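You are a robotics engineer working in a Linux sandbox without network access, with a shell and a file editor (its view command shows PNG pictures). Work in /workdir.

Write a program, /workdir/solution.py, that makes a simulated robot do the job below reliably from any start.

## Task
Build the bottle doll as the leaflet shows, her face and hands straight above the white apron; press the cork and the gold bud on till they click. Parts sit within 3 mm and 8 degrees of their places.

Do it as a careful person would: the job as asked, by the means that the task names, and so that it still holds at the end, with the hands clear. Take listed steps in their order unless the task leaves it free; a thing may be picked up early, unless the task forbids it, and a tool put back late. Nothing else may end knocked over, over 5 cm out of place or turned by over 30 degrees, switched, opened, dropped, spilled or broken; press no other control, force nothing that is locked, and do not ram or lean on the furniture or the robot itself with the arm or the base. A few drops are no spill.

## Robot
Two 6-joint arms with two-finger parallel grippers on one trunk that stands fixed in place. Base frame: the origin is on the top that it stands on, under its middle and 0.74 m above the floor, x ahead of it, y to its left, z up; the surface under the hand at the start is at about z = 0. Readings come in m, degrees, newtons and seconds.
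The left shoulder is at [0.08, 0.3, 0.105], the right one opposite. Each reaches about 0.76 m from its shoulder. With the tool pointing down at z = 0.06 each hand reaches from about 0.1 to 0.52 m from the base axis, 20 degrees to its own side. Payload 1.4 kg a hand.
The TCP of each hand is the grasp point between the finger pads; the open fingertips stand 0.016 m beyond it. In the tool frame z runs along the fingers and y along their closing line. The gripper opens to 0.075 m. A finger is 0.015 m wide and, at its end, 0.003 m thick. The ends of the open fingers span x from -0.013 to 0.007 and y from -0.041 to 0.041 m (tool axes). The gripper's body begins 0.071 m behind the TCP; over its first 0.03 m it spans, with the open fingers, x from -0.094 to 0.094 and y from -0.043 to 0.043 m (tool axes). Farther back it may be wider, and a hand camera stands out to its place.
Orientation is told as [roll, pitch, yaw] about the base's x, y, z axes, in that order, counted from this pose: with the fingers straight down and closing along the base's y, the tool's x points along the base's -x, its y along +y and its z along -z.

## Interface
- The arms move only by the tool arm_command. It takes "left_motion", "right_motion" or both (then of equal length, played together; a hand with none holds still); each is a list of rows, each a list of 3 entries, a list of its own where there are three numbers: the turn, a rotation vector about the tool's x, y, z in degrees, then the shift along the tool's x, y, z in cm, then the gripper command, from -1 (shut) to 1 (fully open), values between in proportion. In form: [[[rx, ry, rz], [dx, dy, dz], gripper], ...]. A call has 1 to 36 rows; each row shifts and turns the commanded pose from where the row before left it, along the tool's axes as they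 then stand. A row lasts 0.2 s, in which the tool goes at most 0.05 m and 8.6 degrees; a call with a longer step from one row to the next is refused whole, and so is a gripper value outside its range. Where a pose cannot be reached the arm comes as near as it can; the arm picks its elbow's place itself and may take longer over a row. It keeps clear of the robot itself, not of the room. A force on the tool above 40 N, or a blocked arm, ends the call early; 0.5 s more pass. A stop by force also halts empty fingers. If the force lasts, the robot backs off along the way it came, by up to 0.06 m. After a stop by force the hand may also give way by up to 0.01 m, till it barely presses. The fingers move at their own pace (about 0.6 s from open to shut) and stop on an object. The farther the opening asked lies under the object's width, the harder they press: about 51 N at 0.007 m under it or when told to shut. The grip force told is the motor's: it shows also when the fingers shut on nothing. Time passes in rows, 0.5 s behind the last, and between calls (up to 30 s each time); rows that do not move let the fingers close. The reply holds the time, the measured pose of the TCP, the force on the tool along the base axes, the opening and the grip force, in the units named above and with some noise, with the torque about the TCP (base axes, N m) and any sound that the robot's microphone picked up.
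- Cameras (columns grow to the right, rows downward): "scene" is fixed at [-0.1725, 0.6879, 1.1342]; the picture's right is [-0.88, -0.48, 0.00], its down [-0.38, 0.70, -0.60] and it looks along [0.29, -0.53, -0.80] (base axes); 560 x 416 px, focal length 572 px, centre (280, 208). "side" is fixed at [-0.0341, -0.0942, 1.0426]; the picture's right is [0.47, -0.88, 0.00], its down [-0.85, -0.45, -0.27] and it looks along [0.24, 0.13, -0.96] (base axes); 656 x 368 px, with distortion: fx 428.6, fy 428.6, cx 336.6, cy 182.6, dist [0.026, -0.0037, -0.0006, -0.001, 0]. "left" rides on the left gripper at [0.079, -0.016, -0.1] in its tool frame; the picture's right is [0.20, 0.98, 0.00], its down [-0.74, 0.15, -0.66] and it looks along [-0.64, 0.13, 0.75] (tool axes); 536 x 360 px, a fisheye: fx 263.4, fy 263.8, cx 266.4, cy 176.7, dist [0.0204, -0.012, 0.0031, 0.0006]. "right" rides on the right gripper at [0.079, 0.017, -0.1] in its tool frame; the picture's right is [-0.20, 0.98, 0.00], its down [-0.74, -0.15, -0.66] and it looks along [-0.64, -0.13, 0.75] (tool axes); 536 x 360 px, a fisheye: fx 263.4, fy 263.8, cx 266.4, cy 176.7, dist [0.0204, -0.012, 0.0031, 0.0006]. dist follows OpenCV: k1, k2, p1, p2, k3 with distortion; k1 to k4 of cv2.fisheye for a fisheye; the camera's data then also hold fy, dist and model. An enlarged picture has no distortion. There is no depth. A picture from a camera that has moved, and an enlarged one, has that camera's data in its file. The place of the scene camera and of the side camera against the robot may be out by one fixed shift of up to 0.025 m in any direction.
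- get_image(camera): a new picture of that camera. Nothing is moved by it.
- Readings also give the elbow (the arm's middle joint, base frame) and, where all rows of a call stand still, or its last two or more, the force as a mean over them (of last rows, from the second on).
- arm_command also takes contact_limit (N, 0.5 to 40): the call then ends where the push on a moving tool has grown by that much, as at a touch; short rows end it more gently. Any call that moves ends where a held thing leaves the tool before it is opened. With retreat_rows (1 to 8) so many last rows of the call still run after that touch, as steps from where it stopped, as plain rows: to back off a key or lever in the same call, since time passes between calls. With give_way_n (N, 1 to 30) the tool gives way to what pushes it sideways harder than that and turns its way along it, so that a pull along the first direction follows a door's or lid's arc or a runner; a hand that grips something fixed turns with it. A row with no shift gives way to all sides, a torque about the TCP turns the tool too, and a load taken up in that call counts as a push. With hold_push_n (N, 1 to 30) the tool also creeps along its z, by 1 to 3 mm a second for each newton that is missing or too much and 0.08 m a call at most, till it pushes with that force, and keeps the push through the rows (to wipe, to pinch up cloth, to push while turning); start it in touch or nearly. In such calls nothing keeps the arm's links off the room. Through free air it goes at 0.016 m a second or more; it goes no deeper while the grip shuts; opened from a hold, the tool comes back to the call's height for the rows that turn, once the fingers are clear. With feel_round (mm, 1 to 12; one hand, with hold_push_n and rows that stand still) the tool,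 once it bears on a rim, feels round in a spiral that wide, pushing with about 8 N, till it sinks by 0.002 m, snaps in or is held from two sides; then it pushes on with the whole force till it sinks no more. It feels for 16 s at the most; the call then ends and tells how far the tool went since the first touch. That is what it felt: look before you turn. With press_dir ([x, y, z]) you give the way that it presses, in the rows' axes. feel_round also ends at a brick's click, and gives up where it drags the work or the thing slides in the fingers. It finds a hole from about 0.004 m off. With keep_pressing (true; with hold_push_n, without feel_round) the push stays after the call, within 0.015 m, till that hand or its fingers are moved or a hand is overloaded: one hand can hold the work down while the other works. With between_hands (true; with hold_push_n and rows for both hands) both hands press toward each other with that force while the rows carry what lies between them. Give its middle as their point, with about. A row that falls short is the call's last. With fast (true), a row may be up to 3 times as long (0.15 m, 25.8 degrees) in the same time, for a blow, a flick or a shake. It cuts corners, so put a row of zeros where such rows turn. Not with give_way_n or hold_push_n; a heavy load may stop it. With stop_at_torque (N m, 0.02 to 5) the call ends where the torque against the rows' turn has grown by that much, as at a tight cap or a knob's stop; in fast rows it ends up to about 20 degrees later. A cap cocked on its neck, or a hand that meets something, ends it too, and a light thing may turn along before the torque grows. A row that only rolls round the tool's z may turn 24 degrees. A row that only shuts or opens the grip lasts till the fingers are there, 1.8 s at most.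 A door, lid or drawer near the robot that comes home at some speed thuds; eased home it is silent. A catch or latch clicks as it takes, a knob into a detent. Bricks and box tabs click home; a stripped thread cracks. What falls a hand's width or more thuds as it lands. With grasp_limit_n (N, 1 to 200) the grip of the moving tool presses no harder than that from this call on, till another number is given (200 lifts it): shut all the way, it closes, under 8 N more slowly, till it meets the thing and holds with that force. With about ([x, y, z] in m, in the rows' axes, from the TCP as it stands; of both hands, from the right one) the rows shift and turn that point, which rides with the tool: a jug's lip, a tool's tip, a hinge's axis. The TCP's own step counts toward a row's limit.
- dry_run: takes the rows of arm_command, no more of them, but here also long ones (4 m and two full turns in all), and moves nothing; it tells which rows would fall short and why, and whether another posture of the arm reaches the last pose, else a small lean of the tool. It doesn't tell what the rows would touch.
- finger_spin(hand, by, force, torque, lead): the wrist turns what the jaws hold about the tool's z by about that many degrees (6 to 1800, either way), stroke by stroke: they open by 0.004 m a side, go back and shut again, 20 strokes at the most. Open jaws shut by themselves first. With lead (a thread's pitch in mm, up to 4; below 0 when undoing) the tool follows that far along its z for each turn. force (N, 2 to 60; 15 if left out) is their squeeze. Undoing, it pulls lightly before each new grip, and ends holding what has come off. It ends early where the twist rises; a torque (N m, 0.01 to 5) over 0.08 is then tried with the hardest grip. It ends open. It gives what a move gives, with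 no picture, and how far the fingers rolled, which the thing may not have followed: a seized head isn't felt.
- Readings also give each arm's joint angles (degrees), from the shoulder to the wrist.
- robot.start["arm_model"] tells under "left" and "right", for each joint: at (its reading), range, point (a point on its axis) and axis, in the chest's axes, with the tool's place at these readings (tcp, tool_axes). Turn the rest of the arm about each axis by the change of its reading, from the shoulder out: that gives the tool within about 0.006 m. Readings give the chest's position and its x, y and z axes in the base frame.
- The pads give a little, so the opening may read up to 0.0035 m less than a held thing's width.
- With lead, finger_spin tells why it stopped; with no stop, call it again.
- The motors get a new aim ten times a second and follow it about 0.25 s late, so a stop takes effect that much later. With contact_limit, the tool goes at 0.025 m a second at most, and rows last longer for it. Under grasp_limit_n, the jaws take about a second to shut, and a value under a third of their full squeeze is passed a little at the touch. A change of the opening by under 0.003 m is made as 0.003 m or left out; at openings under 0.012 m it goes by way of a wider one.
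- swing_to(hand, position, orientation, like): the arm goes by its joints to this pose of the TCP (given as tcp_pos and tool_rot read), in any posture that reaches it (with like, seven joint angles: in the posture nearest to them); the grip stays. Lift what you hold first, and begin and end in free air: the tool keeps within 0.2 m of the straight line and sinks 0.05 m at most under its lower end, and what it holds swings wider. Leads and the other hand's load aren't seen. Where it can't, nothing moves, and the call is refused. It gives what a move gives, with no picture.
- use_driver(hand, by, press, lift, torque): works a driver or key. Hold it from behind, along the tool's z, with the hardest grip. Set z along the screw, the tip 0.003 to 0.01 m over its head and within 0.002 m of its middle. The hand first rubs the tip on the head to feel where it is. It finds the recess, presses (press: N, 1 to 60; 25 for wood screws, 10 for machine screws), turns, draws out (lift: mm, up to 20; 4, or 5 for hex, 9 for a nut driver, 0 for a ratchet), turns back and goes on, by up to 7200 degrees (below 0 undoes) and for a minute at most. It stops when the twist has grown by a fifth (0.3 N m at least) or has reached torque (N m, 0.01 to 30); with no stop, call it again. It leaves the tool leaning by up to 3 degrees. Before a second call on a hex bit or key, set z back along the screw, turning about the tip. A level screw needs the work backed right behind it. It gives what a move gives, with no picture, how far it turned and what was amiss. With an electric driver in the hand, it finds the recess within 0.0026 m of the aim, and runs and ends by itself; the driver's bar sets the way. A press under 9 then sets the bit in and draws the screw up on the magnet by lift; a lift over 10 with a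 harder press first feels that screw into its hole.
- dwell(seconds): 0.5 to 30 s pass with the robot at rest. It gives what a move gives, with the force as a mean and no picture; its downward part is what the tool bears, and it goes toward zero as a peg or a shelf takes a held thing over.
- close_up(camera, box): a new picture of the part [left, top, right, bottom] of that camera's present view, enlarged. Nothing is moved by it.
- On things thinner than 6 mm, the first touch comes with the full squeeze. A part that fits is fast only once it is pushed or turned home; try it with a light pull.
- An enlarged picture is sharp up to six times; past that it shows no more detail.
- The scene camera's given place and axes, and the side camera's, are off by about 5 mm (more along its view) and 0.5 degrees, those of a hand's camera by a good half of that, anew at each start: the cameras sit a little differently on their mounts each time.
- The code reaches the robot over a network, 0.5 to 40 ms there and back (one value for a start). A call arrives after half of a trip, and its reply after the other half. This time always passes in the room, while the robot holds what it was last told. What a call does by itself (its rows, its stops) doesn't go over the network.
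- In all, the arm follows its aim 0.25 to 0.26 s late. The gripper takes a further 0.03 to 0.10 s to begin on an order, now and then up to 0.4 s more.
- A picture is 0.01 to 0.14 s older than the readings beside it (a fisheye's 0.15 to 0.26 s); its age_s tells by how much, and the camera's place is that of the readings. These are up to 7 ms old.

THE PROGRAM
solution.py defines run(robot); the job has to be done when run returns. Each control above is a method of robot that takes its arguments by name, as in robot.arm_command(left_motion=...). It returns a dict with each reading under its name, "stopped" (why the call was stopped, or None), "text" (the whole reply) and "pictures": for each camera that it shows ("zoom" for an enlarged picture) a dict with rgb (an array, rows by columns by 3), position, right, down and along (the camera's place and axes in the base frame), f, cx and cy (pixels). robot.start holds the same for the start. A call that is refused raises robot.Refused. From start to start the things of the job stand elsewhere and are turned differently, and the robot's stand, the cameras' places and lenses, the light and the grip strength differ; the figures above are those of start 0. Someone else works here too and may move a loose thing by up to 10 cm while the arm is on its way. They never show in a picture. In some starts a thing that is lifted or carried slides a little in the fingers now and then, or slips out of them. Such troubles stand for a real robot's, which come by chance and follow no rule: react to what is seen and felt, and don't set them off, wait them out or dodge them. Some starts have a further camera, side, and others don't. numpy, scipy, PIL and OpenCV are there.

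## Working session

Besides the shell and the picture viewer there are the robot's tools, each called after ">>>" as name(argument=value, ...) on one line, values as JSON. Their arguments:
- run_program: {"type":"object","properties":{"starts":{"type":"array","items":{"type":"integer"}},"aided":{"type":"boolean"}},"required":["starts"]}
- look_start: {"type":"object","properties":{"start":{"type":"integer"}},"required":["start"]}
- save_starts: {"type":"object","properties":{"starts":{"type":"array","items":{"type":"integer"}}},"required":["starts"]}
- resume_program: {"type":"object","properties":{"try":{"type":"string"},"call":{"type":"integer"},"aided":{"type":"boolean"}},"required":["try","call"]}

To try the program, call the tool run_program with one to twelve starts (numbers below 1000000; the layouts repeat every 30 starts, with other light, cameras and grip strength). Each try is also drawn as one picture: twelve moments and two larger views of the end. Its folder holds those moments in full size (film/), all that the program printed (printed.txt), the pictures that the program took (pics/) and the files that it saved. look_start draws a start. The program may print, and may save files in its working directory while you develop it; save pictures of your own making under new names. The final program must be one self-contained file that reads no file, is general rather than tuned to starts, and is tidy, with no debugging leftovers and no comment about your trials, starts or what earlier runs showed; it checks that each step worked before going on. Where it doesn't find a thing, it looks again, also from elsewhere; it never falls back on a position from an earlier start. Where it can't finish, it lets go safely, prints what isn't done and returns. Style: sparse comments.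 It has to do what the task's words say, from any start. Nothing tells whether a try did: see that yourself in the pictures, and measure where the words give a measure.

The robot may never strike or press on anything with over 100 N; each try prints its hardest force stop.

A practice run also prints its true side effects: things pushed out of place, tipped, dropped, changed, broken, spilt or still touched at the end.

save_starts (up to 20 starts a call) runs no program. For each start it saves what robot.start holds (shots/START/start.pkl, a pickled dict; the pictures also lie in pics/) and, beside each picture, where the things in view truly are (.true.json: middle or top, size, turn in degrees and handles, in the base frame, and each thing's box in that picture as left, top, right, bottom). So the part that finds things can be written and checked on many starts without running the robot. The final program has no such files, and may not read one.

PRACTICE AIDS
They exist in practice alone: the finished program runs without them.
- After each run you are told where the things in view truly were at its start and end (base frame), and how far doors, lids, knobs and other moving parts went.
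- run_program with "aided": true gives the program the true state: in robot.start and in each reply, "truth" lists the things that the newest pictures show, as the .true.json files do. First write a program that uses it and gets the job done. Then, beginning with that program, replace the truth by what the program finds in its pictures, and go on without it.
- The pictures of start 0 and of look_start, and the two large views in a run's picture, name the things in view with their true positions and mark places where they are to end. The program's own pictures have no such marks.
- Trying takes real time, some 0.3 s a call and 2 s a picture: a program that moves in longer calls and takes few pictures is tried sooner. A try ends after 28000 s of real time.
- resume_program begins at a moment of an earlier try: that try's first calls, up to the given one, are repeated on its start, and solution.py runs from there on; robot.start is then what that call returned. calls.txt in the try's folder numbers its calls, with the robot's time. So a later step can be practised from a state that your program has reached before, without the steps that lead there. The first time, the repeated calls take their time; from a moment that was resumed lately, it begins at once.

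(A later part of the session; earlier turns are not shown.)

```bash
cd /workdir && wc -l src/* && cat src/j_job.py
```

```text
   227 src/a_geom.py
   295 src/b_shape.py
   149 src/c_parts.py
   139 src/d_fit.py
   151 src/e_belief.py
   231 src/f_scene.py
   182 src/g_arm.py
   259 src/h_plan.py
   265 src/i_find.py
   543 src/j_job.py
  2441 total


# ---------------------------------------------------------------- the job

# Poses of the left hand that together overlook its half of the table: x, y, heading, lean, bank.
SURVEY = [(320, 340, 20, 10, 15), (360, 460, -80, -10, -15), (320, 260, -60, 0, -15), (320, 140, 40, -10, 15)]
PUSHED, SLID = spread([3, 3, 1], [3, 3, 6]), spread(2.5, 9)
NUDGED, STUCK = spread([3, 3, 0.2], [0.3, 0.3, 4]), spread([0.5, 0.5, 4], [2, 2, 12])


class Job:
    def __init__(self, robot):
        self.scene = Scene(robot.start)
        self.arms = {side: Arm(robot, self.scene, side) for side in SIDE}
        self.planner, self.finder = Planner(self.scene), Finder(self.scene)
        self.done, self.pressed, self.adjusted = set(), set(), []
        self.searches, self.trouble = 0, None

    # Getting about

    def sides_near(self, point):
        return sorted(SIDE, key=lambda side: norm(point - foot_of(side)))

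    def go(self, side, T, ahead=0.0):
        """Travels to T; the other arm makes way if need be, also for a further move ahead along the fingers."""
        scene, arm = self.scene, self.arms[side]
        room = scene.clearance(side, backed(T, np.array([0, -ahead])), scene.gap[side], scene.arm_balls(other(side)), False, False)
        way = arm.route(T) if room.min() > (10 if ahead else 0) else None
        if way is None:
            self.park(other(side))
            way = arm.route(T)
        try:
            if way is None:
                raise Setback(f"the {side} arm finds no free way")
            arm.travel(way)
        except Setback:
            self.planner.shun(side, T)
            raise

    def parked(self, side):
        return norm((self.arms[side].T - resting_pose(side))[:3, 3]) < 15

    def park(self, side):
        if not self.parked(side):
            way = self.arms[side].route(resting_pose(side))
            if way is None:
                raise Setback(f"the {side} arm finds no way back")
            self.arms[side].travel(way)

    # Looking

    def begin(self):
        """Raises each hand, and finds out how its camera sits by looking at its own fingers."""
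        for side, arm in self.arms.items():
            if not self.parked(side):
                arm.glide(pose(tool_rot(0, 4 * DEG), np.r_[arm.T[:2, 3], max(150, arm.T[2, 3])]), rest=0)
                arm.glide(pose(tool_rot(0, 10 * DEG), np.r_[arm.T[:2, 3] - [15, 0], max(185, arm.T[2, 3])]))
                for opening in (75, 30):
                    arm.grip(opening)
                    self.scene.measure_fingers(arm.picture(apply(arm.T, box([7], [-opening / 2 - 8, opening / 2 + 8], [-35, 18])), 8))
                self.park(side)
        return True

    def survey(self):
        """Wide pictures of the whole table, from somewhat other poses each time."""
        scene, finder, rng = self.scene, self.finder, np.random.default_rng(self.searches)
        finder.pictures = []
        for side, arm in self.arms.items():
            if scene.carried(side):
                continue
            arm.grip(0)
            for x, y, *angles in SURVEY:
                heading, lean, bank = (np.array(angles) + min(self.searches, 1) * rng.uniform([-25, 0, -8], [25, 15, 8])) * DEG
                T = pose(tool_rot(SIDE[side] * heading, lean, SIDE[side] * bank), [x, SIDE[side] * y, 200])
                if self.planner.reachable(side, T) and scene.clearance(side, T[None], 0, scene.thing_balls(side)) > 14:
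                    self.go(side, T)
                    finder.pictures.append(arm.picture())
            self.park(side)
            if not self.searches:
                arm.gain[:] = finder.balance(side)
        self.searches += 1
        finder.spot_fixtures()

    def look(self, side, name, moved):
        """Measures a thing in an enlarged picture; tells whether it was about where it was thought."""
        scene = self.scene
        pic = self.arms[side].picture(apply(scene.where(name), scene.figure(name)[0].points[:60]), 14)
        return scene.measure(pic, name, moved)

    def identify(self, side, name, spot, parent="table"):
        radius = self.scene.figure(name)[0].radius
        centre = spot + (self.scene.kit[name].centre * 0.8 if parent == "table" else 0)
        return self.finder.identify(self.arms[side].picture(centre[None], 1.2 * radius + 24), name, spot, parent)

    def ground(self, name):
        """Takes a part to stand upright on the ground if it looks so."""
        scene, part = self.scene, self.scene.kit[name]
        if part.flips and tilt_of(scene.where(name)) > np.pi / 2:
            scene.recast(name, pose(rot(np.pi * EX), 2 * part.centre))
        T = scene.where(name)
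        if tilt_of(T) < 9 * DEG and scene.parent[name] == "table":
            scene.stand(name, float(scene.support(T[:3, 3][None])[0]), 4)

    def face(self, name, spot, rise=55 * DEG):
        """Brings a free hand's camera to bear on a spot; tells which hand."""
        scene, distance = self.scene, 170 + 2 * self.scene.shapes[name].radius
        for reach in (distance, distance + 70):
            for side in self.sides_near(spot):
                T = None if scene.carried(side) else self.planner.view(side, spot + scene.kit[name].centre, reach, rise, skip=[name])
                if T is not None:
                    self.arms[side].grip(0)
                    self.go(side, T)
                    return side
        return None

    def inspect(self, name, spot, rise=55 * DEG):
        side = self.face(name, spot, 35 * DEG if name in ("bottle", "bud") else rise)
        if side and self.identify(side, name, spot):
            self.ground(name)
            DBG.say("found", name, DBG.off(self.scene, name))  #D
            return True
        if side:
            self.planner.shun(side, self.arms[side].T)
        return False

    def inspect_doll(self, name):
        """Looks whether a lost part has landed on the neck or stem."""
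        scene, part = self.scene, self.scene.kit[name]
        side = self.see_front(part.seat + part.centre[2], 22 * DEG)
        if self.identify(side, name, apply(scene.where("bottle"), [part.seat * EZ + part.centre])[0], "bottle"):
            self.ground(name)
            if scene.misfit(name)[0] > 6:
                scene.forget(name)
        return scene.holder(name)

    def inspect_cork_hole(self):
        scene = self.scene
        if scene.holder(BOARDS[0]):
            T = scene.where(BOARDS[0]) @ pose(p=CORK_HOLE)
            side = self.face("cork", T[:3, 3], 30 * DEG)
            scene.put("cork", "table", T, spread([1.5, 1.5, 0.5], [1.5, 1.5, 0]))
            if not (side and self.look(side, "cork", NUDGED)):
                scene.forget("cork")
        return scene.holder("cork")

    def spot(self, name):
        if name == "cork" and self.inspect_cork_hole():
            return True
        return any(self.inspect(name, spot) for spot in self.finder.candidates(name)[:2 + self.searches // 2])

    def take_stock(self):
        """Finds everything, the tall things first: till then the hands stay above them."""
        scene = self.scene
        for _ in range(3):
            self.survey()
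            if all(scene.holder(name) for name in (*BOARDS, "leaflet")):
                break
        if not (scene.holder("bottle") or self.spot("bottle")):
            self.find("bottle")
        if scene.holder("cork") or self.spot("cork"):
            scene.floor = 72.0
        for name in scene.kit:
            if not scene.holder(name):
                self.spot(name)
        scene.floor = 0.0
        return True

    def find(self, name):
        for _ in range(3):
            self.survey()
            if self.spot(name) or name != "bottle" and self.inspect_doll(name):
                return
        raise GiveUp(f"the {name} can't be found")

    def recognise(self, side, name):
        """Checks from where the hand is that a part lies as believed; raises if plans for it have to be made anew."""
        scene, before = self.scene, self.scene.where(name)
        parent = scene.parent[name]
        if self.look(side, name, SLID if parent in SIDE else PUSHED):
            change = untwist(inv(before) @ scene.where(name))
            if parent in SIDE or norm(change[:3]) < 8 and norm(change[3:5]) < 12 * DEG:
                return
        elif parent in SIDE:
            if self.holds(side, name) and self.identify(side, name, scene.centre(name), side):
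                self.ground(name)
        else:
            spot = scene.centre(name)
            spot[2] = scene.support(spot[None])[0]
            scene.forget(name)
            if parent == "table" and self.identify(side, name, spot):
                self.ground(name)
        raise Setback(f"the {name} isn't as it was")

    # Handling

    def holds(self, side, name):
        return self.scene.gap[side] > min(0.6 * self.scene.kit[name].width, self.scene.kit[name].width - 4.5)

    def grasp(self, side, name, G):
        scene, arm, part = self.scene, self.arms[side], self.scene.kit[name]
        H = scene.where(name) @ G
        opening = self.planner.opening_for(side, name, H) or part.width + 8
        arm.grip(opening)
        self.go(side, backed(H, STAND_OFF), STAND_OFF)
        try:
            for back in (20, 0):
                self.recognise(side, name)
                H = scene.where(name) @ G
                arm.glide(backed(H, back), 8)
            arm.settle(H, (0.9, 0.7))
            DBG.say("grasp", name, side, "open", opening, DBG.off(scene, name), "miss", untwist(inv(H) @ arm.T)[:3], "lag", arm.lag(), "lean", round(np.arccos(-H[2, 2]) / DEG))  #D
            arm.grip(0)
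            DBG.say("gap", round(scene.gap[side], 1))  #D
            if not -6.5 < scene.gap[side] - part.width < 3 or not self.holds(side, name):
                scene.loosen(name, PUSHED, part.centre)
                raise Setback(f"the grip on the {name} isn't right")
        except Setback:
            self.planner.shun(side, H)
            arm.grip(opening)
            arm.glide(backed(H, STAND_OFF), 8)
            raise
        scene.hand_over(name, side)
        scene.loosen(name, spread(1.2, 3), part.centre)

    def pick(self, side, name, G):
        arm = self.arms[side]
        self.grasp(side, name, G)
        arm.relax()
        arm.exert(self.scene.kit[name].weight)
        arm.glide(shifted(arm.T, LIFT * EZ), 6)
        self.recognise(side, name)
        DBG.say("held", name, untwist(self.scene.local[name] @ G) / spread(1, 1), DBG.off(self.scene, name))  #D

    def release(self, side, name, parent):
        scene, arm = self.scene, self.arms[side]
        opening = self.planner.opening_for(side, name, arm.T, None, (14, 8), 0.5) or scene.kit[name].width + 8
        arm.exert(0)
        arm.relax()
        scene.hand_over(name, parent)
        away = backed(arm.T, np.array([6, 20, STAND_OFF]))
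        arm.grip(opening)
        for T, speed in zip(away, (3, 5, 10)):
            arm.nudge(T, speed)

    def set_down(self, side, name, goal):
        scene, arm, part = self.scene, self.arms[side], self.scene.kit[name]
        self.go(side, shifted(goal @ inv(scene.local[name]), LIFT * EZ))
        self.recognise(side, name)
        H = goal @ inv(scene.local[name])
        corners = hand_shape(round(part.width + 14))
        H = shifted(H, max(0, 0.8 - (scene.above_ground(apply(H, corners.V)) - corners.V_padding).min()) * EZ)
        if not self.planner.reachable(side, H):
            raise Setback(f"the {name} has shifted in the fingers")
        arm.glide(shifted(H, 5 * EZ), 6)
        arm.nudge(shifted(H, 2 * EZ))
        arm.nudge(shifted(H, -0.3 * EZ))
        self.release(side, name, "table")
        scene.loosen(name, spread([1.5, 1.5, 2], [2, 2, 2]) * (1 + tilt_of(goal) / (8 * DEG)), part.centre)
        self.recognise(side, name)
        self.ground(name)
        DBG.say("set down", name, DBG.off(scene, name))  #D

    def watch(self, side, name, poses):
        """Brings the other hand's camera to see the doll from the side; tells whether it got there."""
        scene, part, watcher = self.scene, self.scene.kit[name], other(side)
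        point = apply(scene.where("bottle"), [(0.7 * min(part.entry, STEM_TOP) + 0.3 * part.seat) * EZ])[0]
        across = bearing(poses[0][:3, 1]) + np.array([0, np.pi])
        for distance in (235, 290):
            T = self.planner.view(watcher, point, distance, 12 * DEG, across, ["bottle", name, *scene.on_doll()], poses)
            if T is not None:
                self.arms[watcher].grip(0)
                self.go(watcher, T)
                return True
        self.park(watcher)
        return False

    def check_bottle(self, side):
        """Looks whether the doll still stands where it was."""
        scene = self.scene
        if not self.look(side, "bottle", NUDGED):
            scene.forget("bottle")
            raise Setback("the bottle isn't where it was")

    def line_up(self, side, name, watched):
        """Measures the held part against the neck or stem under it."""
        scene, part = self.scene, self.scene.kit[name]
        spindle, frame = scene.spindle(name)
        top = min(part.entry, NECK_TOP if spindle == "bottle" else STEM_TOP)
        points = np.vstack([apply(scene.where(name), part.shape.points[:60]), apply(frame, [top * EZ, (top - 55) * EZ])])
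        points = points[points[:, 2] < top + 85]
        sure = []
        for viewer in [side] + [other(side)] * watched:
            pic = self.arms[viewer].picture(points, 16)
            held = scene.measure(pic, name, SLID if viewer == side else None)
            below = [scene.measure(pic, thing) for thing in dict.fromkeys([spindle, *scene.on_doll()[-1:]])]
            sure.append((held, any(below)))
        if not sure[0][0]:
            self.recognise(side, name)
        if not np.any(sure, 0)[1]:
            scene.loosen("bottle", 1.5 * NUDGED)
            raise Setback(f"the {spindle} isn't seen under the {name}")

    def thread(self, side, name, goal):
        scene, arm, part = self.scene, self.arms[side], self.scene.kit[name]
        spin = bearing((inv(scene.spindle(name)[1]) @ goal)[:3, 0])

        def hand_at(height):
            return scene.spindle(name)[1] @ pose(rotz(spin), height * EZ) @ inv(scene.local[name])

        heights = np.linspace(part.entry + HOVER, part.seat, 4)
        for _ in range(2):
            if watched := self.watch(side, name, [hand_at(h) for h in heights] + [backed(hand_at(part.seat), STAND_OFF)]):
                self.check_bottle(other(side))
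            self.go(side, hand_at(part.entry + HOVER), 0 if watched else STAND_OFF)
            if watched := watched and not self.parked(other(side)):
                break
        for height in (6, 2):
            self.line_up(side, name, watched)
            if not self.planner.reachable(side, np.array([hand_at(h) for h in heights])):
                raise Setback(f"the {name} has shifted in the fingers")
            arm.nudge(hand_at(part.entry + height))
            mouth = apply(scene.local[name], [(min(part.entry, NECK_TOP) - part.entry) * (name == "cork") * EZ])[0]
            arm.settle(hand_at(part.entry + height), (0.2 + 0.15 * height, 1.2), mouth)
        DBG.say("aligned", name, "watched", watched, (inv(scene.spindle(name)[1]) @ scene.where(name))[:3, 3], "lag", arm.lag(), DBG.off(scene, name), "|", DBG.off(scene, "bottle"))  #D
        self.lower(side, name, hand_at)
        if watched:
            self.look(other(side), "bottle", NUDGED)
            self.look(other(side), name, STUCK)

    def height_on_doll(self, name):
        return (inv(self.scene.where("bottle")) @ self.scene.where(name))[2, 3]

    def lower(self, side, name, hand_at):
        """Guides the held part down to its seat, presses it home if it clicks, and lets go."""
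        scene, arm, part = self.scene, self.arms[side], self.scene.kit[name]
        height, arm.clicked = self.height_on_doll(name), False
        bottom = part.entry - 4 if part.clicks else part.seat + 0.3
        while height > bottom:
            height = max(height - (3 if height > part.entry - 7 else 10 if height > part.seat + 14 else 4), bottom)
            arm.nudge(hand_at(height), 3.5)
            behind = self.height_on_doll(name) - height
            DBG.note("lower", round(height, 1), round(behind, 1), (inv(scene.spindle(name)[1]) @ scene.where(name))[:2, 3], "lag", arm.lag(), scene.reply[side + "_contact_force"])  #D
            if behind > 2 and arm.lag()[2] < -4.2:
                if height + behind > (part.entry - 2 if part.clicks else part.seat + 3):
                    self.planner.shun(side, arm.T)
                    raise Setback(f"the {name} sticks")
                break
        if part.clicks:
            self.press(side, name)
        DBG.say("seated", name, np.array(scene.misfit(name)) / [1, 1, DEG, DEG], arm.clicked, "|", DBG.off(scene, "bottle"))  #D
        self.release(side, name, "bottle")
        self.drop_in(name)

    def press(self, side, name):
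        """Pushes harder and harder till the part clicks, then eases off."""
        arm, newtons = self.arms[side], 0.0
        try:
            while not arm.clicked and newtons < 33 and arm.can_bear(newtons + 3) and self.scene.misfit(name)[1] > -14:
                newtons += 1.5 if newtons < 3 else 3
                arm.bear_down(newtons)
                DBG.note("press", newtons, np.array(self.scene.misfit(name)) / [1, 1, DEG, DEG], "lag", arm.lag(), self.scene.reply[side + "_contact_force"], arm.clicked, self.scene.gap[side])  #D
            for less in np.arange(newtons - 6, 0, -6):
                arm.bear_down(less)
        finally:
            if arm.clicked or newtons > 29:
                self.pressed.add(name)

    def drop_in(self, name):
        """Takes a part that was let go on the neck or stem to have come to rest on its seat."""
        scene, part = self.scene, self.scene.kit[name]
        spin = 0 if name == "cork" else bearing((inv(scene.where("bottle")) @ scene.where(name))[:3, 0])
        scene.put(name, "bottle", pose(rotz(spin), part.seat * EZ), spread([0.5, 0.5, 0.7], [1, 1, 4 * (part.faces or name == "necklace")]))
        scene.loosen("bottle", spread([1.5, 1.5, 0.02], [0.05, 0.05, 2]))

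    def adjust(self, name):
        """Takes hold of a part on the doll again, to turn it or press it home."""
        scene = self.scene
        self.adjusted.append(name)
        moves = {side: self.planner.onto_doll(side, name) for side in SIDE}
        if not any(moves.values()):
            raise Setback(f"the {name} can't be gripped on the doll")
        side = min((side for side in SIDE if moves[side]), key=lambda side: moves[side][0])
        _, G, goal = moves[side]
        spin = bearing((inv(scene.spindle(name)[1]) @ goal)[:3, 0])
        self.park(other(side))
        self.grasp(side, name, G)
        self.recognise(side, name)

        def hand_at(height):
            return scene.spindle(name)[1] @ pose(rotz(spin), height * EZ) @ inv(scene.local[name])

        self.arms[side].settle(hand_at(self.height_on_doll(name) + 0.5), (1, 1.5))
        self.lower(side, name, hand_at)

    def see_front(self, height, rise):
        """Looks at the doll from as near its front as a free hand gets; tells which hand."""
        scene, doll = self.scene, self.scene.where("bottle")
        point = apply(doll, [height * EZ])[0]
        for side in sorted(SIDE, key=lambda side: doll[:3, 0] @ unit(point - foot_of(side))):
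            T = self.planner.view(side, point, 260, rise, bearing(-doll[:3, 0]), ["bottle", *scene.on_doll()])
            if T is not None and not scene.carried(side):
                self.arms[side].grip(0)
                self.go(side, T)
                self.check_bottle(side)
                return side
        raise Setback("there is no view of the bottle")

    def sits(self, name):
        """Tells whether a part on the doll sits as it should; each try at bettering that makes it less fussy."""
        scene, part = self.scene, self.scene.kit[name]
        height = max(0.75 * part.seat + 15, part.seat + part.shape.V[:, 2].max() - 70)
        if not self.look(side := self.see_front(height, 22 * DEG), name, STUCK):
            self.planner.shun(side, self.arms[side].T)
            scene.forget(name)
            if not self.inspect_doll(name):
                raise Setback(f"the {name} isn't on the doll")
        beside, above, tilt, turn = scene.misfit(name)
        DBG.say("sits", name, np.array([beside, above, tilt / DEG, turn / DEG]), DBG.off(scene, name), "|", DBG.off(scene, "bottle"))  #D
        if part.clicks and (name not in self.pressed or above > 1.5):
            return False
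        leeway = min(0.7 + 0.15 * (self.adjusted.count(name) + (name in self.done)), 1)
        beside += (STEM_TOP - NECK_TOP) * tilt * 0.8 * (name == "cork")
        return beside < 3 * leeway and abs(above) < 2.5 and abs(turn) < 6 * DEG * leeway

    # Steps

    def place_bottle(self):
        """One step toward the bottle standing between the arms, its apron to the right one; True once it does."""
        scene, planner = self.scene, self.planner
        T, spot, side = scene.where("bottle"), planner.work_spot(), scene.parent["bottle"]
        if side in SIDE:
            move = planner.bottle_move(side, spot)
            self.set_down(side, "bottle", move[2] if move else planner.lay_down(side, "bottle"))
            return False
        if tilt_of(T) < 5 * DEG and norm(T[:3, 3] - spot) < 30 and abs(wrap(bearing(T[:3, 0]) - FRONT)) < 20 * DEG:
            return True
        moves = [(move[0], side, move[1]) for side in SIDE if (move := planner.bottle_move(side, spot))]
        if not moves:
            return tilt_of(T) < 5 * DEG
        _, side, G = min(moves, key=lambda move: move[0])
        self.pick(side, "bottle", G)
        return False

    def place(self, name):
        """One step toward the part sitting on the doll; True once it does."""
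        scene, planner, parent = self.scene, self.planner, self.scene.parent[name]
        if parent == "bottle":
            if self.sits(name):
                return True
            self.adjust(name)
        elif parent in SIDE:
            if move := planner.onto_doll(parent, name):
                self.thread(parent, name, move[2])
            else:
                move = planner.turn_over(parent, name)
                self.set_down(parent, name, move[2] if move else planner.lay_down(parent, name))
        else:
            for side in self.sides_near(scene.centre(name)):
                move = planner.onto_doll(side, name)
                DBG.say("plan", name, side, move and round(move[0], 2))  #D
                if move := move or planner.turn_over(side, name):
                    self.pick(side, name, move[1])
                    return False
            scene.forget(name)
            raise Setback(f"the {name} can't be gripped")
        return False

    def recover(self):
        """Gets the hands clear of the doll, and notes what they have lost."""
        scene = self.scene
        for side, arm in self.arms.items():
            for name in [name for name in scene.kit if scene.parent.get(name) == side]:
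                part = scene.kit[name]
                threaded = name != "bottle" and scene.holder("bottle") and scene.misfit(name)[0] < 8
                threaded = threaded and self.height_on_doll(name) < part.entry + 4
                arm.send([arm.aim], 2)
                if threaded and (part.clicks and self.height_on_doll(name) < part.entry - 5 or not self.holds(side, name)):
                    self.release(side, name, "bottle")
                    self.drop_in(name)
                elif threaded:
                    arm.glide(shifted(arm.T, (part.entry + HOVER - self.height_on_doll(name)) * EZ), 6)
                    scene.loosen("bottle", NUDGED / 2)
                elif not self.holds(side, name):
                    scene.forget(name)
                    arm.exert(0)

    def step(self, name):
        scene = self.scene
        for needed in ("bottle", name):
            if not scene.holder(needed):
                self.find(needed)
        for _ in range(2):
            if scene.parent["bottle"] == "table" and scene.turn_doubt("bottle") > 4 * DEG:
                self.see_front(55, 35 * DEG)
        return self.place_bottle() if name == "bottle" else self.place(name)

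    def withdraw(self):
        """Puts down what the hands hold and takes them out of the way."""
        for side in SIDE:
            for name in self.scene.kit:
                if self.scene.parent.get(name) == side:
                    self.set_down(side, name, self.planner.lay_down(side, name))
        for side in sorted(SIDE, key=lambda side: self.arms[side].T[1, 3] * -SIDE[side]):
            self.park(side)
        return True

    def persist(self, tries, step, *arguments):
        """Repeats a step till it reports success, recovering from each setback."""
        upset, self.planner.shunned = step == self.withdraw, []
        for _ in range(tries):
            try:
                if upset:
                    self.recover()
                upset = False
                if step(*arguments):
                    return True
            except Setback as setback:
                DBG.say("SETBACK", setback)  #D
                if DBG.enough(): return False  #D
                upset, self.trouble = True, setback
        return False

    def build(self):
        if not (self.persist(3, self.begin) and self.persist(4, self.take_stock)):
            raise GiveUp(self.trouble)
        for name in [*self.scene.kit, "head", "bodice"]:
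            if not self.persist(24, self.step, name):
                self.done.discard(name)
                raise GiveUp(f"the {name} won't go into place")
            self.done.add(name)
            DBG.say("DONE", name)  #D


def run(robot):
    job = Job(robot)
    try:
        job.build()
        print("The doll is built.")
    except GiveUp as reason:
        DBG.say("GIVE UP", reason)  #D
        print(f"Stopped: {reason}. Not done: " + ", ".join(name for name in job.scene.kit if name not in job.done))
    if not job.persist(4, job.withdraw):
        print(f"The hands aren't clear: {job.trouble}.")
```

```bash
cd /workdir && cat src/g_arm.py src/e_belief.py
```

```text
# ---------------------------------------------------------------- moving

class Setback(Exception):
    """A step didn't go as planned; the job takes stock and tries again."""


class GiveUp(Exception):
    """The job can't be finished."""


def resting_pose(side):
    return pose(tool_rot(0, 35 * DEG), [320, 385 * SIDE[side], 255])


def shortened(way, free):
    """The stops after the first that are left when every stop that can be skipped is skipped."""
    if len(way) == 1:
        return []
    last = next(i for i in range(len(way) - 1, 0, -1) if i == 1 or free(way[0], way[i]))
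    return [way[last]] + shortened(way[last:], free)


class Arm:
    """One arm. Poses given to it are true ones; aim is the reading that it is sent to while it exerts force."""

    def __init__(self, robot, scene, side):
        self.robot, self.scene, self.side = robot, scene, side
        self.aim = self.told = scene.read[side]
        self.opening, self.force, self.adrift = 75.0, np.zeros(3), False
        self.gain, self.clicked = np.ones(3, np.float32), False

    @property
    def T(self):
        return self.scene.where(self.side)

    def reading_for(self, T):
        return forward(self.scene.joints_for(self.side, T), self.side)

    def commands(self, aims, forces):
        return forward(pushing(inverse(aims, self.side), self.side, forces), self.side)

    def send(self, aims, rest=0, force=None):
        before, self.force = self.force, self.force if force is None else force
        told = self.commands(np.array(aims), np.linspace(before, self.force, len(aims) + 1)[1:])
        told = np.array([self.told, *told, *[told[-1]] * rest])
        steps = untwist(inv(told[:-1]) @ told[1:])
        rows = [[(d[3:] / DEG).tolist(), (d[:3] / 10).tolist(), self.opening / 37.5 - 1] for d in steps]
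        for first in range(0, len(rows), 36):
            try:
                reply = self.robot.arm_command(**{self.side + "_motion": rows[first:first + 36]})
            except self.robot.Refused as refusal:
                self.start_afresh(True)
                raise Setback(f"a move was refused: {refusal}")
            self.scene.note(reply)
            self.clicked |= any(sound in str(reply.get("heard")) for sound in ("click", "snap"))
            trouble = reply["stopped"] or next((key for key in reply if "out of reach" in key), None)
            if trouble:
                self.start_afresh(True)
                raise Setback(f"the {self.side} arm stopped: {trouble}")
        self.aim, self.told = aims[-1], told[-1]

    def start_afresh(self, adrift):
        """Takes the arm to be told to stay where it is; if adrift, that is taken up again in free air."""
        self.aim, self.adrift = self.scene.read[self.side], adrift
        self.force = self.force * (not adrift)
        self.told = self.commands(self.aim, self.force)

    def exert(self, newtons):
        """Has the tool pull up, or push down, with that force where it is."""
        if newtons != self.force[2]:
            self.send([self.aim] * int(1 + abs(newtons - self.force[2]) / 3), 1, newtons * EZ)

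    def bear_down(self, newtons):
        """Pushes straight down from where the tool has got to."""
        self.send([self.scene.read[self.side]] * 2, 2, -newtons * EZ)

    def can_bear(self, newtons):
        return slack_of(pushing(inverse(self.scene.read[self.side], self.side), self.side, -newtons * EZ)) > 0

    def follow(self, dense, speed, rest):
        """Runs along closely spaced aims, easing in and out."""
        steps = untwist(inv(dense[:-1]) @ dense[1:])
        effort = np.r_[0, np.cumsum(np.maximum(norm(steps[:, :3]) / speed, norm(steps[:, 3:]) / (7.5 * DEG)) + 1e-9)]
        count = int(effort[-1]) + 1 + 2 * (effort[-1] > 1.5)
        pace = np.minimum(1, np.minimum(np.arange(1, count + 1), np.arange(count, 0, -1)) / 2.5)
        pace = pace if pace.sum() >= effort[-1] else np.ones(count)
        at = np.interp(np.cumsum(pace) / pace.sum() * effort[-1], effort, np.arange(len(dense)))
        i = np.minimum(at.astype(int), len(steps) - 1)
        self.send(dense[i] @ twist(steps[i] * (at - i)[:, None]), rest)

    def glide(self, T, speed=14, rest=1):
        self.follow(blend(self.aim, self.reading_for(T), np.linspace(0, 1, 12)), speed, rest)

    def nudge(self, T, speed=5, gain=1.0):
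        """Moves the aim by as much as the hand is off T, so that friction and sag drop out."""
        lag = untwist(inv(self.scene.read[self.side]) @ self.aim)
        lag = lag / np.maximum(np.repeat(norm(lag.reshape(2, 3)), 3) / spread(8, 1.2), 1)
        step = gain * untwist(inv(self.scene.read[self.side]) @ self.reading_for(T))
        aim = self.scene.read[self.side] @ twist(step) @ twist(lag)
        self.follow(blend(self.aim, aim, np.linspace(0, 1, 4)), speed, 1)

    def lag(self):
        return (self.aim - self.scene.read[self.side])[:3, 3]

    def settle(self, T, tolerance, point=(0, 0, 0)):
        """Nudges till a point of the tool is within the tolerance (sideways, in height) of its place."""
        for _ in range(5):
            off = (apply(T, [point]) - apply(self.T, [point]))[0]
            near = norm(off[:2]) < tolerance[0] and abs(off[2]) < tolerance[1]
            if near and norm(untwist(inv(self.T) @ T)[3:]) < 0.9 * DEG or norm(self.lag()) > 7:
                break
            self.nudge(T, 3, 0.85)

    def relax(self):
        self.follow(blend(self.aim, self.scene.read[self.side], np.linspace(0, 1, 4)), 5, 1)

    def grip(self, opening):
        opening = float(np.clip(opening, 0, 75))
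        if opening != self.opening:
            self.opening = opening
            self.send([self.aim], 2)

    def route(self, goal):
        """Joint-space waypoints to the goal that keep clear of everything, or None."""
        scene, side = self.scene, self.side
        balls = np.vstack([scene.thing_balls(side), scene.arm_balls(other(side))])
        start, end = scene.joints(side), scene.joints_for(side, goal)
        ends = np.array([self.T, goal])
        tight = scene.clearance(side, ends, scene.gap[side], balls)

        def free(a, b):
            q = a + np.outer(np.linspace(0, 1, 4 + int(np.abs(b - a).max() / (1.8 * DEG))), b - a)
            T = scene.truly(side, q)
            away = norm(T[:, None, :3, 3] - ends[:, :3, 3])
            needed = np.minimum(14, (tight - 2 + 0.12 * away).min(1))
            return (scene.clearance(side, T, scene.gap[side], balls) >= needed).all()

        if free(start, end):
            return [end]
        rng, trees = np.random.default_rng(0), ([[start]], [[end]])
        for k in range(120):
            tree, facing = trees[k % 2], trees[1 - k % 2]
            path = tree[-1 if rng.random() < 0.5 else rng.integers(len(tree))]
            q = path[-1] + rng.normal(0, 14 * DEG, (60, 6)) * rng.uniform(0.2, 1.2, (60, 1))
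            q = q[slack_of(q) > 4 * DEG]
            T = scene.truly(side, q)
            merit = scene.clearance(side, T, scene.gap[side], balls) + 0.12 * np.minimum(T[:, 2, 3], 300)
            merit -= 14 * norm(q - facing[0][0]) + 10 * norm(q - path[-1])
            step = next((q[i] for i in np.argsort(-merit)[:3] if free(path[-1], q[i])), None)
            if step is not None:
                tree.append(path + [step])
                for rest in (facing[0], facing[-1], min(facing, key=lambda branch: norm(branch[-1] - step))):
                    if free(step, rest[-1]):
                        return shortened((tree[-1] + rest[::-1])[::-1 if k % 2 else 1], free)
        return None

    def travel(self, way):
        for q in way:
            start = inverse(self.aim, self.side)
            dense = forward(start + np.outer(np.linspace(0, 1, 60), q - start), self.side)
            self.follow(dense, 30 if self.scene.carried(self.side) else 40, int(q is way[-1]))
        if self.adrift:
            self.start_afresh(False)

    def picture(self, points=None, margin=0.0):
        """A new picture from this hand: the whole view, or enlarged around the points."""
        if points is None:
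            data = self.robot.get_image(camera=self.side)["pictures"][self.side]
        else:
            whole = Picture(self.robot.start["pictures"][self.side], self.side)
            X = apply(inv(self.scene.where(self.side + " camera")), points)
            uv, pad = whole.project(X), (margin * whole.f[0] / norm(X))[:, None]
            low, high = (uv - pad).min(0), (uv + pad).max(0)
            half = int(np.clip((high - low).max() / 2, 45, whole.size.min() / 2 - 1))
            u, v = np.clip((low + high) / 2, half, whole.size - half).astype(int).tolist()
            data = self.robot.close_up(camera=self.side, box=[u - half, v - half, u + half, v + half])["pictures"]["zoom"]
        pic = Picture(data, self.side)
        pic.gain, pic.reply = self.gain, self.scene.reply
        pic.number = DBG.npic  #D
        return pic


# ---------------------------------------------------------------- what is where

# An arm's errors: joint zeros, shift and tilt of its foot, sag per N m, and a rest that wanders with posture.
WANDER = spread(0.8, 0.15)
ARM_MEAN = np.r_[np.zeros(9), np.array([0, -1, 0.04, 0.1, 0.1, 0.4]) * DEG, np.zeros(6)]
ARM_SPREAD = np.r_[np.array([0.7, 0.8, 1.2, 3, 2, 2]) * DEG, 20, 12, 10,
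                   np.array([0.4, 0.5, 0.04, 0.08, 0.2, 0.3]) * DEG, WANDER]
BASE_PLAY = 0.13 * DEG


def gravity_torques(T, axes, points):
    masses = [(1.1, points[..., 2, :], 1), (0.9, points[..., 3, :], 2), (0.9, apply(T, [[-44, 0, -90]])[..., 0, :], 4)]
    return np.stack([sum(np.sum(np.cross(at - points[..., j, :], -0.00981 * kg * EZ) * axes[..., j, :], -1)
                         for kg, at, last in masses if j <= last) for j in (1, 2, 3, 4)], -1)


class Belief:
    """A Kalman filter over both arms' errors, the camera mounts and the pose of each thing on its parent."""

    def __init__(self, reply):
        self.P, self.at = np.zeros((0, 0)), {}
        self.parent, self.local = {}, {}
        self.error, self.read, self.gap, self.play = {}, {}, {}, {}
        for side in SIDE:
            self._reset(side, np.diag(ARM_SPREAD ** 2))
            self.error[side], self.read[side], self.play[side] = ARM_MEAN.copy(), read_pose(reply, side), 0.0
            T, J = self.trace(side)
            self.update(J[:3], (inv(T) @ self.read[side])[:3, 3], 16 * np.eye(3))
            mount = inv(self.read[side]) @ Picture(reply["pictures"][side], side).told
            self.put(side + " camera", side, mount, spread([2.2, 2.2, 3.5], 0.22))
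        self.note(reply)

    def _reset(self, name, covariance):
        if name not in self.at:
            self.at[name] = slice(len(self.P), len(self.P) + len(covariance))
            self.P = np.pad(self.P, (0, len(covariance)))
        i = self.at[name]
        self.P[i], self.P[:, i] = 0, 0
        self.P[i, i] = covariance

    def put(self, name, parent, T, sigma, about=(0, 0, 0)):
        self.parent[name], self.local[name] = parent, T
        self._reset(name, np.zeros((6, 6)))
        self.loosen(name, sigma, about)

    def loosen(self, name, sigma, about=(0, 0, 0)):
        A = adjoint(pose(p=about)) * sigma
        self.P[self.at[name], self.at[name]] += A @ A.T

    def forget(self, name):
        self.parent.pop(name, None)

    def recast(self, name, T):
        """Moves a thing's own frame by T without moving the thing, as its symmetry allows."""
        self.local[name] = self.local[name] @ T
        J = np.zeros((6, len(self.P)))
        J[:, self.at[name]] = adjoint(inv(T))
        self._substitute(name, J)

    def hand_over(self, name, parent):
        (T, J), (base, K) = self.trace(name), self.trace(parent)
        self.parent[name], self.local[name] = parent, inv(base) @ T
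        self._substitute(name, J - adjoint(inv(self.local[name])) @ K)

    def _substitute(self, name, J):
        A = np.eye(len(self.P))
        A[self.at[name]] = J
        self.P = A @ self.P @ A.T

    def note(self, reply):
        self.reply = reply
        for side in SIDE:
            before, now = self.read[side], read_pose(reply, side)
            turn = inverse(now, side)[0] - inverse(before, side)[0]
            self.play[side] = np.clip(self.play[side] + turn, -BASE_PLAY, BASE_PLAY)
            step = untwist(inv(before) @ now)
            kept = np.exp(-norm(step[:3]) / 200 - norm(step[3:]) / (50 * DEG))
            i = np.arange(len(self.P))[self.at[side]][-6:]
            self.P[i] *= kept
            self.P[:, i] *= kept
            self.P[i, i] += (1 - kept ** 2) * WANDER ** 2
            self.error[side][-6:] *= kept
            self.read[side], self.gap[side] = now, 1000 * reply[side + "_finger_gap"]

    def _stand_error(self, side):
        R, foot = rot(np.r_[self.error[side][9:11], 0]), foot_of(side)
        return pose(R, foot + self.error[side][6:9] - R @ foot)

    def _joint_errors(self, side, q):
        errors = self.error[side][:6] + 0 * q
        errors[..., 1:5] += self.error[side][11:15] * gravity_torques(*forward(q, side, True))
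        errors[..., 0] -= self.play[side]
        return errors

    def truly(self, side, q):
        """Where the hand is when its joints read q."""
        return self._stand_error(side) @ forward(q + self._joint_errors(side, q), side) @ twist(self.error[side][15:])

    def joints_for(self, side, T):
        q = inverse(inv(self._stand_error(side)) @ T @ inv(twist(self.error[side][15:])), side)
        return q - self._joint_errors(side, q - self.error[side][:6])

    def joints(self, side):
        return inverse(self.read[side], side)

    def where(self, name):
        if name in SIDE:
            return self.truly(name, self.joints(name))
        return pose() if name == "table" else self.where(self.parent[name]) @ self.local[name]

    def trace(self, name):
        """A thing's pose, and how its twist depends on the state."""
        J = np.zeros((6, len(self.P)))
        if name == "table":
            return pose(), J
        if name in SIDE:
            T, axes, points = forward(self.joints(name), name, True)
            joints = adjoint(inv(T)) @ np.c_[np.cross(points, axes), axes].T
            foot = adjoint(inv(T) @ pose(p=points[0]))[:, :5]
            J[:, self.at[name]] = np.c_[joints, foot, joints[:, 1:5] * gravity_torques(T, axes, points), np.eye(6)]
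            return self.where(name), J
        base, J = self.trace(self.parent[name])
        J = adjoint(inv(self.local[name])) @ J
        J[:, self.at[name]] += np.eye(6)
        return base @ self.local[name], J

    def update(self, J, miss, noise, gate=np.inf):
        """Takes in a measurement J @ state = miss unless it is too surprising; tells how surprising it was."""
        S = J @ self.P @ J.T + noise
        surprise = float(np.sqrt(miss @ np.linalg.solve(S, miss)))
        if surprise > gate:
            return surprise
        K = np.linalg.solve(S, J @ self.P).T
        A = np.eye(len(self.P)) - K @ J
        self.P = A @ self.P @ A.T + K @ noise @ K.T
        for name, i in self.at.items():
            if name in SIDE:
                self.error[name] += (K @ miss)[i]
            else:
                self.local[name] = self.local[name] @ twist((K @ miss)[i])
        return surprise

    def stand(self, name, height, gate=np.inf):
        """Takes in that the thing stands upright at that height."""
        T, J = self.trace(name)
        A = np.zeros((3, 6))
        A[0, :3], A[1:, 3:] = T[2, :3], T[:2, :3]
        miss = np.r_[height - T[2, 3], rotvec(swing(T[:3, 2], EZ))[:2]]
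        return self.update(A @ J, miss, np.diag([0.3, 0.2 * DEG, 0.2 * DEG]) ** 2, gate) <= gate
```

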